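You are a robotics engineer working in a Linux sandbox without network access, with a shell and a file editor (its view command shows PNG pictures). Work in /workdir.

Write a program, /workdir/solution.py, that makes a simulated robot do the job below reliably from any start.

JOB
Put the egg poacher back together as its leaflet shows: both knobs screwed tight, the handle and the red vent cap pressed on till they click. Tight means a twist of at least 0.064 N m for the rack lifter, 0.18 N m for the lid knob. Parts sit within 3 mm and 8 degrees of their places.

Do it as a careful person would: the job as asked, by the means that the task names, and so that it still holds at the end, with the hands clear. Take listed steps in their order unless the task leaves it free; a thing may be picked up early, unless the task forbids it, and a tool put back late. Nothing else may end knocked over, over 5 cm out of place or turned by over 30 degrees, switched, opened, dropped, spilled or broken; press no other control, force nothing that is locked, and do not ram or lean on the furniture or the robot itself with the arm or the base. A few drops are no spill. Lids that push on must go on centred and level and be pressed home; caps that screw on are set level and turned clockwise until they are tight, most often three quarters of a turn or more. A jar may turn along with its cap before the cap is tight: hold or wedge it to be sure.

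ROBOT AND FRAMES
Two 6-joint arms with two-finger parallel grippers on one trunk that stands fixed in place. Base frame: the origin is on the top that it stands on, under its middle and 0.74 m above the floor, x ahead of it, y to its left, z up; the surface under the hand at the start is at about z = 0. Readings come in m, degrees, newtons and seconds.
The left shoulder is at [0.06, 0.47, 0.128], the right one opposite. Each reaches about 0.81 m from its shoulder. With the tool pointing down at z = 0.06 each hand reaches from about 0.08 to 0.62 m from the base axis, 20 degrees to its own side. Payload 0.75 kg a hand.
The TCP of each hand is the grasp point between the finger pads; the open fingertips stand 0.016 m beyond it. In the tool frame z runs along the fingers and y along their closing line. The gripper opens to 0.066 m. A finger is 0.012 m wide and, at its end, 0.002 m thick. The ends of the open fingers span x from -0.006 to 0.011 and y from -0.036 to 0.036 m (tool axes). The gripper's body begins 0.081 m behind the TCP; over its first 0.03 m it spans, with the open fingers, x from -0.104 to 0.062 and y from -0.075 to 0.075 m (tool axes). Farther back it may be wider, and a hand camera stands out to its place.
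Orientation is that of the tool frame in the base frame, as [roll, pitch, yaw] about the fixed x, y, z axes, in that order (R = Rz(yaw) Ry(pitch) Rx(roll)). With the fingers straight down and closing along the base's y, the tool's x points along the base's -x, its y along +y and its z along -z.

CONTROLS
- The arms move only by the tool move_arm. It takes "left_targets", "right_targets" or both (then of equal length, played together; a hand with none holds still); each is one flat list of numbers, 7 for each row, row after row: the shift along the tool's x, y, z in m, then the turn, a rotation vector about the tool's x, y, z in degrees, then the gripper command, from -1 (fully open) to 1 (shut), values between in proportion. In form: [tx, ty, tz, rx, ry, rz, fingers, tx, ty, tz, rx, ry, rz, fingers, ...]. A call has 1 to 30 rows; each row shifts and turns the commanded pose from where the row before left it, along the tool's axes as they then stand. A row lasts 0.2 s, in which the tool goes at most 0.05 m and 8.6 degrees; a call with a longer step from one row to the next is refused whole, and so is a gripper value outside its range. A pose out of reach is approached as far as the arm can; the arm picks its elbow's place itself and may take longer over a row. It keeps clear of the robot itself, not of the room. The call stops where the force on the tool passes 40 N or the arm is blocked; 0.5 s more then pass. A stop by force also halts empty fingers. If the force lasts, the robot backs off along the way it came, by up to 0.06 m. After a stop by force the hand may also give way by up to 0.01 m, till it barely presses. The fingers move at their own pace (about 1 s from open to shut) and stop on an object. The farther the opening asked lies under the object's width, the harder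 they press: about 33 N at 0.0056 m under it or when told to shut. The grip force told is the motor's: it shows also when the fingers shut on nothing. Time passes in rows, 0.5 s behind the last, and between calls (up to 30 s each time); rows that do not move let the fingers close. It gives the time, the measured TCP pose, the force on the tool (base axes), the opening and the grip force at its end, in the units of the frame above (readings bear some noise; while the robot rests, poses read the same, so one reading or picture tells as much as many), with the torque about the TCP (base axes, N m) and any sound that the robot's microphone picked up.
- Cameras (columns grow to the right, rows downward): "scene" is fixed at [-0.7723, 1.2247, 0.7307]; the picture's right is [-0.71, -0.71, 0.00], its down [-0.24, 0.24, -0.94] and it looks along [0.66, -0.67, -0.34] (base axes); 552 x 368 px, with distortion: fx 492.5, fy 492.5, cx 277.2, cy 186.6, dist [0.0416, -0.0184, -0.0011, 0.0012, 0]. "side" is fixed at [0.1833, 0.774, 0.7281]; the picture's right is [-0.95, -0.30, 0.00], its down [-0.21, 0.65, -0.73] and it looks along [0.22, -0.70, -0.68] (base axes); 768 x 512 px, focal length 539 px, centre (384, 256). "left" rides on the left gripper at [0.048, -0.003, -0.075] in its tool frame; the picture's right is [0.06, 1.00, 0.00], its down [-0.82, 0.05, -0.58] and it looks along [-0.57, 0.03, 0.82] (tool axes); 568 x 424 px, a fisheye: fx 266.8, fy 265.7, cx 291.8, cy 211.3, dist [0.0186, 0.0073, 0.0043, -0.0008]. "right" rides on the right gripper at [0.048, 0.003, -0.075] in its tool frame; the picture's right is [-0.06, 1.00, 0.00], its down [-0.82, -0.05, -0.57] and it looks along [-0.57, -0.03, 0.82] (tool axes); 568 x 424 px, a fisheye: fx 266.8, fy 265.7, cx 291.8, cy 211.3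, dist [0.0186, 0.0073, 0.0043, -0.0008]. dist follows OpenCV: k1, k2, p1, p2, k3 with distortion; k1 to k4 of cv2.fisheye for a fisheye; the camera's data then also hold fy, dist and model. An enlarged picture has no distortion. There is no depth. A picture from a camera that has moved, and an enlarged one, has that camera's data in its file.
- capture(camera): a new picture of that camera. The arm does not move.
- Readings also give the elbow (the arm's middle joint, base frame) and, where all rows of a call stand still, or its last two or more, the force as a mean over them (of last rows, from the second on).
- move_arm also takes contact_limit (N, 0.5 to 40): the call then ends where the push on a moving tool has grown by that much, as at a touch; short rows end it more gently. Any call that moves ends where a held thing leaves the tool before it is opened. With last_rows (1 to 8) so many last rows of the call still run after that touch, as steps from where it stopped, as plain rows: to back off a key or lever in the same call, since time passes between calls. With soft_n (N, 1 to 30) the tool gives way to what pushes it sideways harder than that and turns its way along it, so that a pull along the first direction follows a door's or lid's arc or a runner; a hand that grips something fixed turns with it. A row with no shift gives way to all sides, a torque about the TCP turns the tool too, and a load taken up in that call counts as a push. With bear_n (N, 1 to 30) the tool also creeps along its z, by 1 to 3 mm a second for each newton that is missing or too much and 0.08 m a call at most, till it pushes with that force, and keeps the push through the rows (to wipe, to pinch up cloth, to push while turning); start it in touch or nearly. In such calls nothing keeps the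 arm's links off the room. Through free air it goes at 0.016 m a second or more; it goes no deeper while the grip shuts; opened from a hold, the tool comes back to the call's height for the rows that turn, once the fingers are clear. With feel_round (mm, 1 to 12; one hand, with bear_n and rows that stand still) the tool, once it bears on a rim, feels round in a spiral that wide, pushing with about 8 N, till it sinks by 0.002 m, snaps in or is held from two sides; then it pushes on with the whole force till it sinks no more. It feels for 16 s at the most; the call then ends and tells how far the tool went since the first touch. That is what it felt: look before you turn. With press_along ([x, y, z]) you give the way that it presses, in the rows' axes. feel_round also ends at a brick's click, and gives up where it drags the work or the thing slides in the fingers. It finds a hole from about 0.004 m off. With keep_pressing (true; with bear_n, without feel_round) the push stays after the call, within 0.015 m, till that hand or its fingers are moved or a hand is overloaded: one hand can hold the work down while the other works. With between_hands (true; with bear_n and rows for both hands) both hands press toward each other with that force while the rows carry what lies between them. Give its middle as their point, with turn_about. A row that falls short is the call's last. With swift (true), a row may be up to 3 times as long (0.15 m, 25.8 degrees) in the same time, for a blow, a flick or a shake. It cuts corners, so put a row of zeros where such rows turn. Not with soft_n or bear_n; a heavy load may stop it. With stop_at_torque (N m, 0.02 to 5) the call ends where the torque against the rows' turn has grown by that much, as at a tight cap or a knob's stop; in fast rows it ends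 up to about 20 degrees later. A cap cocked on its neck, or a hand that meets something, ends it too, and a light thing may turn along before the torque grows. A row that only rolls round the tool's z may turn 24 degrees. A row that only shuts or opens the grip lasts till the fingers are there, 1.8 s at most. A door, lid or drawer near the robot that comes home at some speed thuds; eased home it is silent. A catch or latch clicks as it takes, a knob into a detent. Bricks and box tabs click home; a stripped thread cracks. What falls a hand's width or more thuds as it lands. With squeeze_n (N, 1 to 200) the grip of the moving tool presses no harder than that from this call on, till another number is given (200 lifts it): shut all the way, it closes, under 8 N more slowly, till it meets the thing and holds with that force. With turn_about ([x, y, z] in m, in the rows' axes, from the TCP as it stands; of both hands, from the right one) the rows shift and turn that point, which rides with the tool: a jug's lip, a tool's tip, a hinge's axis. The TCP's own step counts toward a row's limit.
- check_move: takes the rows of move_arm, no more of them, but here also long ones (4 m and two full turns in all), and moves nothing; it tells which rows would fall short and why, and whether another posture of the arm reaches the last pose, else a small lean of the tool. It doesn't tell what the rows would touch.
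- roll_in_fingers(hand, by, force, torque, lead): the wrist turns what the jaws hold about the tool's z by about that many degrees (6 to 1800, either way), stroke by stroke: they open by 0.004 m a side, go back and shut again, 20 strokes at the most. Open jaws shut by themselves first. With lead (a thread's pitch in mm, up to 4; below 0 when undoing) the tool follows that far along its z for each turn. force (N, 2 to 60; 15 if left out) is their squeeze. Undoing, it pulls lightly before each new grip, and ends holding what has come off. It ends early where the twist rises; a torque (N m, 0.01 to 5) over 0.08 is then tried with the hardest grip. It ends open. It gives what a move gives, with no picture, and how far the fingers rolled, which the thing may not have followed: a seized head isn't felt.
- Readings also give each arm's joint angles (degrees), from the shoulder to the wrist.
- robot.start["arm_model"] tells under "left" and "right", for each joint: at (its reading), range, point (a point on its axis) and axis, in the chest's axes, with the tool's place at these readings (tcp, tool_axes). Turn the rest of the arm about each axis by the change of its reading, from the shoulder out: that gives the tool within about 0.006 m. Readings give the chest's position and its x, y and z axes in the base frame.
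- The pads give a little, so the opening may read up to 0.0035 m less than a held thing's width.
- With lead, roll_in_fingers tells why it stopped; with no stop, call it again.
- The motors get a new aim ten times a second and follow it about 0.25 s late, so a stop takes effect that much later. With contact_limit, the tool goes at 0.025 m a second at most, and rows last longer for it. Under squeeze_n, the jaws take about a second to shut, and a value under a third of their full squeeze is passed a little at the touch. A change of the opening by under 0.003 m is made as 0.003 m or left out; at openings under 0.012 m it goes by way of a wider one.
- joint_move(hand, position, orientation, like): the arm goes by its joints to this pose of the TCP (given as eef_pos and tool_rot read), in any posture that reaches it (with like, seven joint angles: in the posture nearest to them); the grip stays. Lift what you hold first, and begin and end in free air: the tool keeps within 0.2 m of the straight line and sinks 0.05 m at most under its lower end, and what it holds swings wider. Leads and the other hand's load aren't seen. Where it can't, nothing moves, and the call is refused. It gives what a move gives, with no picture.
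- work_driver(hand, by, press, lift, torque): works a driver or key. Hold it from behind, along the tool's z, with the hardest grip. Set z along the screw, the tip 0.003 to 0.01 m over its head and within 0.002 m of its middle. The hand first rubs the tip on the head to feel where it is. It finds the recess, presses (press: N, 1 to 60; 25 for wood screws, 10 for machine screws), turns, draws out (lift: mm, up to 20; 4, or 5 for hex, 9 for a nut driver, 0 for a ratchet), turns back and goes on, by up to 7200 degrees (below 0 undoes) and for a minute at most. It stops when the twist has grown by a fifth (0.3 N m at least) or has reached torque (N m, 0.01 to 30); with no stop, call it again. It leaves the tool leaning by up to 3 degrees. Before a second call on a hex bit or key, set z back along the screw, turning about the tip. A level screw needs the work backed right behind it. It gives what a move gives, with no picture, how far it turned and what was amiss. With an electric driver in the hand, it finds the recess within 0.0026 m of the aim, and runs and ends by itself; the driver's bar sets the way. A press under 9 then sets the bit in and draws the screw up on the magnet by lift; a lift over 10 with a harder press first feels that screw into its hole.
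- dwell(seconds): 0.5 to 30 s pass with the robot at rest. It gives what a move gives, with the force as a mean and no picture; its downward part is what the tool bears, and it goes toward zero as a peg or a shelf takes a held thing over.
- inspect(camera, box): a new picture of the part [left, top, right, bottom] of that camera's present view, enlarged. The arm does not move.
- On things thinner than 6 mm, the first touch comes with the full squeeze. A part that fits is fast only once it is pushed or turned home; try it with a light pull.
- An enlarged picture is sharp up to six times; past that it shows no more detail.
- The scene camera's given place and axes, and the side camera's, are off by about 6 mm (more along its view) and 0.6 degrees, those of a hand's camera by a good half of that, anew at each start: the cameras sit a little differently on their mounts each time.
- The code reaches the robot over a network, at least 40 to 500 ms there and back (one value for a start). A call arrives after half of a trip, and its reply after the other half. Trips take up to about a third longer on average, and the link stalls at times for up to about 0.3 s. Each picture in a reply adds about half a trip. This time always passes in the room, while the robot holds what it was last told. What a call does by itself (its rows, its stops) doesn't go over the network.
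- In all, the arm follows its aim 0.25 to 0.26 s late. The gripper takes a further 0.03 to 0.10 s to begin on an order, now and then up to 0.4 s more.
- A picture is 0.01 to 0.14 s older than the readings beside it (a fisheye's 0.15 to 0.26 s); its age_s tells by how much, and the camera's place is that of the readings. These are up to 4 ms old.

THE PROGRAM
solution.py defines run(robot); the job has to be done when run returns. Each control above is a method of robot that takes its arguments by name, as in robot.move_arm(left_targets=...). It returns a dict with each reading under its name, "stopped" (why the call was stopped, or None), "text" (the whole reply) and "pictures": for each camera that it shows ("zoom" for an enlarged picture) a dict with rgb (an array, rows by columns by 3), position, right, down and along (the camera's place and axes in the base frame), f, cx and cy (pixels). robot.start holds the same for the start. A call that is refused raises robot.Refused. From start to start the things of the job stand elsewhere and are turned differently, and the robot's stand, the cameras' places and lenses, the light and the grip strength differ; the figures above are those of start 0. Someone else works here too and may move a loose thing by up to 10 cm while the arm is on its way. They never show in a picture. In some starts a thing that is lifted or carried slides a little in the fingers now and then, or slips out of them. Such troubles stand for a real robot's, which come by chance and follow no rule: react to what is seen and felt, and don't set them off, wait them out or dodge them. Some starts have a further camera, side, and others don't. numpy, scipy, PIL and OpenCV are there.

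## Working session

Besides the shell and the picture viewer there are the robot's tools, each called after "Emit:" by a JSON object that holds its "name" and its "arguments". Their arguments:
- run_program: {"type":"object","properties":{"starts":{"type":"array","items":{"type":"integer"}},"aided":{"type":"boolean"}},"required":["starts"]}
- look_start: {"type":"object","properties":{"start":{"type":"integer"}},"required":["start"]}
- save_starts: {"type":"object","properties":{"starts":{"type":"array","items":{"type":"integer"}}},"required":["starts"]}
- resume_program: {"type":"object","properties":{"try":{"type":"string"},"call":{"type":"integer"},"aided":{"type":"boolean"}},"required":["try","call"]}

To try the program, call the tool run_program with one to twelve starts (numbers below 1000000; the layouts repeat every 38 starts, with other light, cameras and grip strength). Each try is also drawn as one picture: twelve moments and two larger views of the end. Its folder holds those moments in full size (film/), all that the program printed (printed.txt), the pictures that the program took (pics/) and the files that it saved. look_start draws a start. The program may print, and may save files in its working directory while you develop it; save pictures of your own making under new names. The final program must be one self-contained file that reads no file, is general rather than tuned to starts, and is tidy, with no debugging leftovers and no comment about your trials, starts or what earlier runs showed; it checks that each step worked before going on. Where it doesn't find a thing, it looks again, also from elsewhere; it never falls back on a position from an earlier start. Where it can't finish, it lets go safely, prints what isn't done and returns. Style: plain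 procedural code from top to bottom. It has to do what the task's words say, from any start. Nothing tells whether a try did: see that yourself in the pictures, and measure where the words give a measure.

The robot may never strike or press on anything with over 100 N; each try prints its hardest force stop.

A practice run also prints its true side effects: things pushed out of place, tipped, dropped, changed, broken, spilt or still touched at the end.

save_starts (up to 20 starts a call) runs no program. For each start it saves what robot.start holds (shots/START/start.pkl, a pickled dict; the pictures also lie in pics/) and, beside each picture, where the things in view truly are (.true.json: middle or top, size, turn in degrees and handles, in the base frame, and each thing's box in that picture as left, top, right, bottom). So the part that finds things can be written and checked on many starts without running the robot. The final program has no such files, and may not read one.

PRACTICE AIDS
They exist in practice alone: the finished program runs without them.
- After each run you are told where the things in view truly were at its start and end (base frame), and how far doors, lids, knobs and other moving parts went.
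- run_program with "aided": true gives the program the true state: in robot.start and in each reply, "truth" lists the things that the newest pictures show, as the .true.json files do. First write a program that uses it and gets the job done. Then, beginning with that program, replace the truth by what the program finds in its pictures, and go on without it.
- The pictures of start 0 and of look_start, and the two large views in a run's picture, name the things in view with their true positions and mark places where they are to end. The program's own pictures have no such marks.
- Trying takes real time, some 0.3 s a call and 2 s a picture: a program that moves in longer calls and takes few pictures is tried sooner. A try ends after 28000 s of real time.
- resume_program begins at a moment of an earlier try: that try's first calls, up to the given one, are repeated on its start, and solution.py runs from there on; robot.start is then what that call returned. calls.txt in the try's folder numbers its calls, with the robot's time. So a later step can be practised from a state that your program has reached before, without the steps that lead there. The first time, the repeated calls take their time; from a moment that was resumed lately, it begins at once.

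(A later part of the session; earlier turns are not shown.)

```bash
cd /workdir && ls runs | tail -5 && wc -l src/*.py
```

```text
074_start202
074_start203
074_start204
074_start205
076_start204
  153 src/10_head.py
  161 src/20_motion.py
  231 src/25_shapes.py
  259 src/30_vision.py
  103 src/40_calib.py
  279 src/45_find.py
  233 src/50_plan.py
  259 src/60_handle.py
  476 src/70_steps.py
 2154 total
```

```bash
cd /workdir && cat src/10_head.py src/20_motion.py src/25_shapes.py
```

```text
"""Assembles the egg poacher in the order of its leaflet.

Lengths are in m and angles in radians.  A pose is a 4 x 4 matrix.  The arms' readings are
corrected by a calibration made at the start, so all poses here are true base-frame poses.
"""
from functools import cache
from types import SimpleNamespace

import cv2
import numpy as np
from scipy.spatial.transform import Rotation

MM = 0.001
DEG = np.pi / 180
HANDS = ("right", "left")
SHOULDER = {"left": np.array([0.06, 0.47, 0.128]), "right": np.array([0.06, -0.47, 0.128])}
UPPER_ARM, FOREARM, WRIST_TO_TCP = 0.30585, 0.3, 0.1998
FULL_OPENING = 0.066
TIP = 0.016                     # the fingertips lie this far beyond the TCP

state = SimpleNamespace()


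class Trouble(Exception):
    """A step did not work; the message says what was found."""


# ---------------------------------------------------------------- poses and kinematics

def shift(x, y=0.0, z=0.0):
    pose = np.eye(4)
    pose[:3, 3] = x if np.ndim(x) else (x, y, z)
    return pose


def turn(x, y=0.0, z=0.0):
    """The pose of a rotation vector."""
    pose = np.eye(4)
    pose[:3, :3] = cv2.Rodrigues(np.array(x if np.ndim(x) else (x, y, z), float))[0]
    return pose


def spin(angle):
    return turn(0, 0, angle)


def inverse(pose):
    return np.linalg.inv(pose)


def place_of(pose):
    return pose[:3, 3].copy()


def apply(pose, points):
    return np.asarray(points) @ pose[:3, :3].T + pose[:3, 3]


def rotation_vector(pose):
    return Rotation.from_matrix(pose[:3, :3]).as_rotvec()


def wrap(angle, period=2 * np.pi):
    return (angle + period / 2) % period - period / 2


def bearing(vector):
    return np.arctan2(vector[1], vector[0])


def heading(angle):
    return np.array([np.cos(angle), np.sin(angle), 0.0])


def norm(vector):
    return np.linalg.norm(vector, axis=-1)


def first(items):
    return items[0]


def tilt_onto(axis):
    """The rotation vector that takes +z to this unit vector by the shortest way."""
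    side = np.array([-axis[1], axis[0], 0.0])
    if norm(side) < 1e-9:
        return np.array([0.0, 0.0 if axis[2] > 0 else np.pi, 0.0])
    return side / norm(side) * np.arctan2(norm(side), axis[2])


def tilt_of(pose):
    return norm(tilt_onto(pose[:3, 2]))


def yaw_of(pose):
    return bearing((turn(-tilt_onto(pose[:3, 2])) @ pose)[:3, 0])


def levelled(pose):
    return shift(place_of(pose)) @ spin(yaw_of(pose))


UP = np.array([0.0, 0.0, 1.0])
LEVEL = 1 - UP
DOWN = turn(0, np.pi, 0)


def tool_at(place, yaw, lean=0.0):
    """Fingers down, the camera looking toward yaw; lean swings the fingertips that way."""
    return shift(place) @ spin(yaw) @ turn(0, -lean, 0) @ DOWN


def forward(hand, q):
    return (shift(SHOULDER[hand]) @ spin(q[0]) @ turn(0, q[1], 0) @ shift(0, 0, UPPER_ARM)
            @ turn(0, q[2], 0) @ shift(0, 0, FOREARM) @ spin(q[3]) @ turn(0, q[4], 0)
            @ spin(q[5]) @ shift(0, 0, WRIST_TO_TCP))


def wrist_from_shoulder(hand, pose):
    return place_of(pose) - WRIST_TO_TCP * pose[:3, 2] - SHOULDER[hand]


def joints_for(hand, pose):
    wrist = wrist_from_shoulder(hand, pose)
    span = np.clip(norm(wrist), 0.05, UPPER_ARM + FOREARM - 1e-5)
    lift = np.arccos((UPPER_ARM ** 2 + span ** 2 - FOREARM ** 2) / (2 * UPPER_ARM * span))
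    elbow = np.arccos((span ** 2 - UPPER_ARM ** 2 - FOREARM ** 2) / (2 * UPPER_ARM * FOREARM))
    shoulder = np.arctan2(norm(wrist[:2]), wrist[2]) - lift
    rest = (spin(bearing(wrist)) @ turn(0, shoulder + elbow, 0)).T @ pose
    return np.array([bearing(wrist), shoulder, elbow, bearing(rest[:3, 2]),
                     np.arccos(np.clip(rest[2, 2], -1, 1)), np.arctan2(rest[2, 1], -rest[2, 0])])


def with_offsets(hand, pose, offsets):
    """Where the tool gets to from this pose if each joint turns on by its offset."""
    q = joints_for(hand, pose)
    return forward(hand, q + offsets) @ inverse(forward(hand, q)) @ pose


def read_pose(reply, hand):
    pose = shift(reply[hand + "_eef_pos"])
    pose[:3, :3] = Rotation.from_euler("xyz", reply[hand + "_tool_rot"], degrees=True).as_matrix()
    return pose


def tool(hand):
    return with_offsets(hand, read_pose(state.reply, hand), state.arm[hand].offsets)


def opening(hand):
    return state.reply[hand + "_width"]


# ---------------------------------------------------------------- moving

def ask(control, **arguments):
    try:
        return getattr(state.robot, control)(**arguments)
    except state.robot.Refused as refusal:
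        raise Trouble(f"a call was refused ({refusal})") from None


def note(reply):
    """Takes in new readings; they show whether the part in the fingers is still there."""
    state.reply = reply
    state.heard += str(reply.get("heard") or "")
    lost, hand = state.load, state.working
    told = "left the tool" in (reply["stopped"] or "")
    if lost and (told or opening(hand) < max(state.grasp.width - 8 * MM, 1 * MM)):
        lost.pose, state.load = fallen(lost, tool(hand) @ state.in_hand), None
        raise Trouble(f"the {lost.kind} slipped out of the fingers")


def play(hand, rows, **options):
    """Plays rows of a pose step (tool axes) and a gripper command; tells whether all of them ran."""
    rows = [[*step[:3, 3], *rotation_vector(step) / DEG, grip] for step, grip in rows]
    for start in range(0, len(rows), 30):
        flat = [float(value) for row in rows[start:start + 30] for value in row]
        note(ask("move_arm", **{hand + "_targets": flat}, **options))
        if state.reply["stopped"]:
            return False
    return True


def send(hand, steps, **options):
    return play(hand, [(step, state.arm[hand].grip) for step in steps], **options)


def polar(hand, pose):
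    """A pose as bearing, distance and height from the shoulder, lean and wrist roll."""
    out = place_of(pose) - SHOULDER[hand]
    local = spin(-bearing(out)) @ pose @ DOWN
    return np.array([bearing(out), norm(out[:2]), out[2], *tilt_onto(local[:3, 2])[:2], yaw_of(local)])


def from_polar(hand, p):
    return (shift(SHOULDER[hand]) @ spin(p[0]) @ shift(p[1], 0, p[2])
            @ turn(p[3], p[4], 0) @ spin(p[5]) @ DOWN)


def is_at_wall(hand, pose):
    """Whether the right elbow comes near the wall beside it."""
    q = joints_for(hand, pose)
    return hand == "right" and UPPER_ARM * np.sin(q[1]) * np.sin(q[0]) < -0.025


def off_wall(hand, pose):
    """The pose moved out from the shoulder till the elbow is clear of the wall."""
    while is_at_wall(hand, pose):
        pose = shift(5 * MM * heading(bearing(wrist_from_shoulder(hand, pose)))) @ pose
    return pose


def path_between(hand, a, b, count):
    """Poses from one polar pose to another; they bend out round the wall."""
    between = [off_wall(hand, from_polar(hand, p)) for p in np.linspace(a, b, count + 1)[1:-1]]
    return [from_polar(hand, a), *between, from_polar(hand, b)]


def steps_to(hand, goal, pace):
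    """The steps to a pose; they swing round the shoulder and never cross the wrist's stop."""
    a = polar(hand, read_pose(state.reply, hand))
    b = polar(hand, with_offsets(hand, goal, -state.arm[hand].offsets))
    d = b - a
    length = norm(np.array([d[0] * max(a[1], b[1]), d[1], d[2]]))
    angle = norm(np.array([d[3], d[4], abs(d[0] + d[5])])) + abs(d[0]) * norm(b[3:5])
    path, steps = path_between(hand, a, b, int(max(length / pace, angle / (7.5 * DEG))) + 1), []
    for here, there in zip(path, path[1:]):
        step = inverse(here) @ there
        count = int(norm(place_of(step)) / 0.045) + 1
        part = shift(place_of(step) / count)
        steps += [part] * (count - 1) + [part @ turn(rotation_vector(step))]
    return steps


def move(hand, goal, within=5 * MM, pace=0.04, tries=4):
    """Goes to a pose, making up for the joints' friction till the tool is near enough."""
    for _ in range(tries):
        if not send(hand, steps_to(hand, goal, pace)):
            raise Trouble(f"the {hand} arm was stopped: {state.reply['stopped']}")
        miss = inverse(goal) @ tool(hand)
        if norm(place_of(miss)) < within and norm(rotation_vector(miss)) < 1.5 * DEG:
            break


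def nudge(hand, by, rotate=(0, 0, 0), rows=1, **options):
    """Shifts and turns the tool a little (base axes); tells whether that ran to its end."""
    axes = tool(hand)[:3, :3].T
    step = shift(axes @ by / rows) @ turn(axes @ rotate / rows)
    return send(hand, [step] * rows, **options)


def grip_for(width):
    return max(1 - 2 * width / FULL_OPENING, -1.0)


def set_fingers(hand, width):
    state.arm[hand].grip = grip_for(width)
    send(hand, [np.eye(4)] * 2)


def correction(hand, goal):
    """The shift and the turn (base axes) that the tool lacks to this pose."""
    now = tool(hand)
    return place_of(goal) - place_of(now), rotation_vector(goal @ inverse(now))


def height_over(hand, goal):
    return tool(hand)[2, 3] - goal[2, 3]


def centre_on(hand, goal, within=0.5 * MM, tries=6, up=UP):
    """Brings the tool onto the line that goes up from the goal; its height may drift."""
    for _ in range(tries):
        by, rotate = correction(hand, goal)
        aside = by - up * (by @ up)
        if norm(aside) < within and norm(rotate) < 1.2 * DEG:
            break
        nudge(hand, 0.7 * aside, 0.4 * rotate)


def sink_to(hand, goal, short=1.2 * MM, most=25, up=UP):
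    """Lowers the tool to the goal in small corrected steps; tells whether it got that low."""
    for _ in range(most):
        by, rotate = correction(hand, goal)
        left = -by @ up
        if left < short:
            return True
        step = 0.6 * (by + left * up) - np.clip(0.5 * left, 2 * MM, 0.012) * up
        if state.reply[hand + "_wrist_force"][2] > 14 or not nudge(hand, step, 0.3 * rotate, rows=2):
            break
    return False


def relax(hand, keep=0.0):
    """Takes back the push that the soft arm has stored (all but keep), so that it stays put when it lets go."""
    for _ in range(5):
        push = state.reply[hand + "_wrist_force"][2] - keep
        if push < 2.0:
            break
        nudge(hand, np.array([0, 0, min(0.65 * MM * push, 0.012)]))


def wrist_roll(hand):
    return joints_for(hand, read_pose(state.reply, hand))[5]


def roll_to(hand, angle, pace, **options):
    """Rolls the wrist alone; clockwise from above is toward larger angles."""
    way = angle - wrist_roll(hand)
    count = int(abs(way) / pace) + 1
    return send(hand, [spin(way / count)] * count, **options)


# ---------------------------------------------------------------- what things look like (in mm)

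DARK = -np.ones(3) / np.sqrt(3)
REDDISH = np.array([1.0, -1.0, 0.0])
TEAL = np.array([-1.0, 0.5, 0.5])
ANY_YAW = np.arange(24) * 15 * DEG


def round_solid(*rings, sides=36, at=(0, 0)):
    """The convex solid round circles given as (radius, height)."""
    angle = np.arange(sides) * 2 * np.pi / sides
    return MM * np.vstack([np.c_[at[0] + r * np.cos(angle), at[1] + r * np.sin(angle),
                                 np.full(sides, z)] for r, z in rings])


def box_solid(xs, ys, zs):
    return MM * np.array([(x, y, z) for x in xs for y in ys for z in zs], float)


def rounded_box(x, y, z, radius):
    corners = []
    for up in np.linspace(0, np.pi / 2, 4):
        for side in np.linspace(0, np.pi / 2, 4):
            a, b, c = radius * (1 - np.r_[np.cos(up) * heading(side)[:2], np.sin(up)])
            corners.append(box_solid((a - x, x - a), (b - y, y - b), (c, z - c)))
    return np.vstack(corners)


def circle(radius, height, count, at=(0, 0), facing=1):
    """An edge as points and tangents, and whether it shows from above (1), below (-1) or as an outline (0)."""
    angle = np.arange(count) * 2 * np.pi / count
    return (round_solid((radius, height), sides=count, at=at),
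            np.c_[-np.sin(angle), np.cos(angle), np.zeros(count)], facing)


def polyline(corners, spacing, facing=1):
    points, tangents = [], []
    for a, b in zip(np.array(corners[:-1], float), np.array(corners[1:], float)):
        count = max(1, round(norm(b - a) / spacing))
        points += [a + (b - a) * (k + 0.5) / count for k in range(count)]
        tangents += [(b - a) / norm(b - a)] * count
    return MM * np.array(points), np.array(tangents), facing


def make_shape(solids=(), lines=(), tint=None, spacing=1.0, faint=0.12, rough=0.0):
    """Convex solids that give the outline, further edges, and the colour inside the outline."""
    return SimpleNamespace(solids=solids, lines=lines, tint=tint, spacing=spacing * MM, faint=faint, rough=rough * MM)


def finger_solids(width):
    tip = [(9.0, -0.1, 16), (9.0, 1.6, 16), (-1.2, -0.1, 16), (-1.2, 1.6, 16),
           (19.7, 27, -40), (19.7, 0, -40), (-23, 0, -40), (-23, 27, -40)]
    root = box_solid((-45, 21), (6, 70), (-62, -27))
    return [(solid + [0, width / 2, 0]) * [1, side, 1]
            for solid in (MM * np.array(tip), root) for side in (1, -1)]


def fingertip_shape(width):
    corners = np.array([(13.9, 13.3, -10), (8.95, 1.53, 16), (8.95, -0.13, 16), (-1.15, -0.13, 16),
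                        (-10.25, 2.44, -10)]) + [0, width / MM / 2, 0]
    return make_shape(lines=[polyline(corners[::-side] * [1, side, 1], 0.5, 0) for side in (1, -1)], tint=DARK)


BOARD_TOP = 0.012
BOARD = make_shape([box_solid((-175, 175), (-440, 440), (0, 12))], tint=REDDISH, spacing=8, faint=0.06)
HOLES = [(35.35 * a, 35.35 * b) for a, b in ((1, 1), (-1, 1), (-1, -1), (1, -1))]
SLOT = [(x, y, 17.6) for x, y in ((-69, -3), (-52, -3), (-52, 3), (-69, 3), (-69, -3))]

# A part's frame has its origin at its foot, on its axis.
SHAPES = {
    "pan": make_shape(lines=[circle(98, 58, 200), circle(95, 58, 200)]),
    "rack": make_shape([round_solid((3, 8), (3, 18), (2.1, 19))], [circle(92.8, 8, 200)], spacing=0.5),
    "lid": make_shape([round_solid((3, 23), (3, 39), (2.1, 40))],
                      [circle(99.1, 9, 200), circle(88.1, 11, 200)], spacing=0.5),
    "cup": make_shape([round_solid((21, 0), (29, 25.7), sides=48), round_solid((34.6, 25.7), (34.6, 27), sides=60)],
                      [circle(28.3, 27, 100)], TEAL, 1.5),
    "handle": make_shape([rounded_box(74.4, 11.8, 17.6, 3.8)], tint=DARK, spacing=1.5),
    "lifter": make_shape([round_solid((6.9, 0), (6.9, 12)), round_solid((10.4, 12), (10.4, 22), (9, 24.3))],
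                         tint=DARK, spacing=0.7, rough=0.9),
    "knob": make_shape([round_solid((10.5, 0), (10.5, 11)),
                        round_solid((10.5, 11), (18.6, 16.6), (18.6, 25.8), (15.7, 29.3))], tint=DARK, rough=1.5),
    "guard": make_shape([round_solid((22, 0), (22, 8), sides=60)], [circle(3.6, 8, 24)], DARK),
    "cap": make_shape([round_solid((7.45, 0.7), (7.45, 13.9))], [circle(3.2, 0.7, 30, facing=-1)], REDDISH, 0.4),
}

# What shows how a part is turned about its axis.
KEYS = {
    "pan": make_shape([box_solid((110, 126), (-2.5, 2.5), (36, 48))],
                      [polyline([(101, -12, 35.6), (131, -12, 35.6), (131, 12, 35.6), (101, 12, 35.6)], 0.7)]),
    "rack": make_shape(lines=[circle(30.6, 8, 80, at) for at in HOLES]),
    "lid": make_shape([round_solid((3, 24.6), (3, 31), (2, 32.5), at=(0, 46))], [circle(6, 24.6, 50, (0, 46))],
                      spacing=0.5),
    "cup": make_shape([box_solid((30.6, 33.5), (-7, 7), (27, 43))]),
    "handle": make_shape(lines=[polyline(SLOT, 0.7), circle(3.8, 17.6, 34, (61.6, 0))]),
}
KEY_YAWS = {"pan": np.arange(0, 360, 2.5), "rack": np.arange(-40, 41, 5), "lid": np.arange(0, 360, 4),
            "cup": np.arange(0, 360, 8), "handle": np.array([0, 180])}

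# The room that a part takes, as convex solids.
BULK = {kind: [*shape.solids, *KEYS.get(kind, make_shape()).solids] for kind, shape in SHAPES.items()}
BULK["pan"] += [round_solid((96, 0), (96, 2)), box_solid((98, 131), (-12, 12), (30, 36))]
BULK["pan"] += [apply(spin(yaw), box_solid((95, 98), (-13, 13), (0, 58))) for yaw in ANY_YAW]
BULK["rack"] += [round_solid((93, 0), (93, 8))]
BULK["lid"] += [round_solid((r, 0), (r, z)) for r, z in ((99, 11), (80, 16), (65, 20), (50, 22))]
POINTS = {kind: np.vstack(solids) for kind, solids in BULK.items()}
MIDDLE = {kind: np.array([0, 0, points[:, 2].max() / 2]) for kind, points in POINTS.items()}
RADIUS = {kind: norm(points - MIDDLE[kind]).max() for kind, points in POINTS.items()}
STEEL = ("pan", "lid", "rack")
ROUND = ("lifter", "knob", "guard", "cap")


# ---------------------------------------------------------------- the things on the table

CELL = 0.002
CORNER = np.array([-0.15, -0.65])


def make_thing(kind, pose):
    """A part; its base is the part that it has been fitted to."""
    return SimpleNamespace(kind=kind, pose=pose, base=None)


def among(thing, things):
    return any(thing is other for other in things)


def the(kind):
    return next(thing for thing in state.things if thing.kind == kind)


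def loose(kind=None):
    return [thing for thing in state.things
            if thing.base is None and thing.kind != "pan" and kind in (None, thing.kind)]


def fitted_to(base):
    return [thing for thing in state.things if thing.base is base]


def is_covered(thing):
    """Whether a part is under the lid."""
    return thing.base is not None and thing.base.kind == "rack" and the("lid").base is not None


def is_on_edge(thing):
    return abs(thing.pose[2, 1]) > 0.75


def middle_of(thing):
    return apply(thing.pose, MIDDLE[thing.kind])


def distance_between(thing, other):
    """About how wide the gap between two parts is."""
    return norm(middle_of(thing) - middle_of(other)) - RADIUS[thing.kind] - RADIUS[other.kind]


def carry(thing, change):
    thing.pose = change @ thing.pose
    for other in fitted_to(thing):
        carry(other, change)


def set_pose(thing, pose):
    """Notes where a part is now; what is fitted to it goes along, and a part in or on the pan shifts the pan."""
    if thing.base and thing.kind != "handle":
        carry(the("pan"), shift((place_of(pose) - place_of(thing.pose)) * LEVEL))
    carry(thing, pose @ inverse(thing.pose))


def cells_of(points):
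    return (np.asarray(points)[..., :2] - CORNER) / CELL


def height_map(without=(), margin=0.0, extra=()):
    """How high the board, the robot's feet, the leaflets and the parts stand, widened by the margin."""
    heights = np.zeros((650, 450), np.float32)
    solids = [apply(thing.pose, solid) for thing in [*state.things, *extra]
              if not among(thing, [*without, state.load]) for solid in BULK[thing.kind]]
    solids += [round_solid((42, 100)), round_solid((20, 900)), apply(state.board, BOARD.solids[0])]
    solids += [round_solid((95, 60), at=place[:2] / MM) for place in SHOULDER.values()]
    solids += [apply(state.board, box_solid((x, 500), (-500, 500), (2 * (x - 185),))) for x in range(200, 320, 10)]
    for solid in sorted(solids, key=lambda solid: solid[:, 2].max()):
        border = cv2.convexHull(np.round(cells_of(solid)).astype(np.int32))
        cv2.fillConvexPoly(heights, border, float(solid[:, 2].max()))
    return cv2.dilate(heights, disc(margin / CELL))


def disc(radius):
    size = 2 * round(radius) + 1
    return cv2.getStructuringElement(cv2.MORPH_ELLIPSE, (size, size))


def height_at(heights, points):
    u, v = np.moveaxis(np.round(cells_of(points)).astype(int), -1, 0)
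    return heights[np.clip(v, 0, heights.shape[0] - 1), np.clip(u, 0, heights.shape[1] - 1)]


def distance_from(cells):
    """A map of how far it is to the nearest of these cells."""
    return CELL * cv2.distanceTransform((cells == 0).astype(np.uint8), cv2.DIST_L2, 5)


def fallen(thing, pose):
    """How a part lies that has fallen flat from this pose onto whatever is under it."""
    length, width = POINTS[thing.kind][:, :2].max(0)
    spots = np.mgrid[-length:length:CELL, -width:width:CELL, 0:1].reshape(3, -1).T
    spots = spots[np.hypot(np.maximum(abs(spots[:, 0]) - length + width, 0), spots[:, 1]) < width - 3 * MM]
    spots = apply(spin(yaw_of(pose)), spots)
    slopes = np.mgrid[-0.5:0.51:0.05, -0.5:0.51:0.05, 0:1].reshape(3, -1).T
    lifts = (height_at(height_map([thing]), place_of(pose) + spots) - slopes @ spots.T).max(1)
    normal = UP - slopes[lifts.argmin()]
    slant = turn(tilt_onto(normal / norm(normal)))
    return shift(place_of(pose) * LEVEL + lifts.min() * UP) @ slant @ spin(yaw_of(pose))


def unsunk(kind, pose):
    """A part's pose, raised as far as it reaches into the table or the board."""
    lowest = apply(pose, POINTS[kind])[:, 2].min()
    ground = BOARD_TOP * (lowest > 0.6 * BOARD_TOP)
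    return shift(0, 0, max(ground - lowest, 0)) @ pose


def in_sight(heights, eye, points):
    """Which points nothing hides from this eye."""
    way = (eye - points) / norm(eye - points)[:, None]
    steps = MM * np.r_[4:40:3, 40:120:5][:, None]
    ray = points[:, None] + steps * way[:, None]
    return (ray[..., 2] > height_at(heights, ray) - 1.5 * MM).all(1)
```

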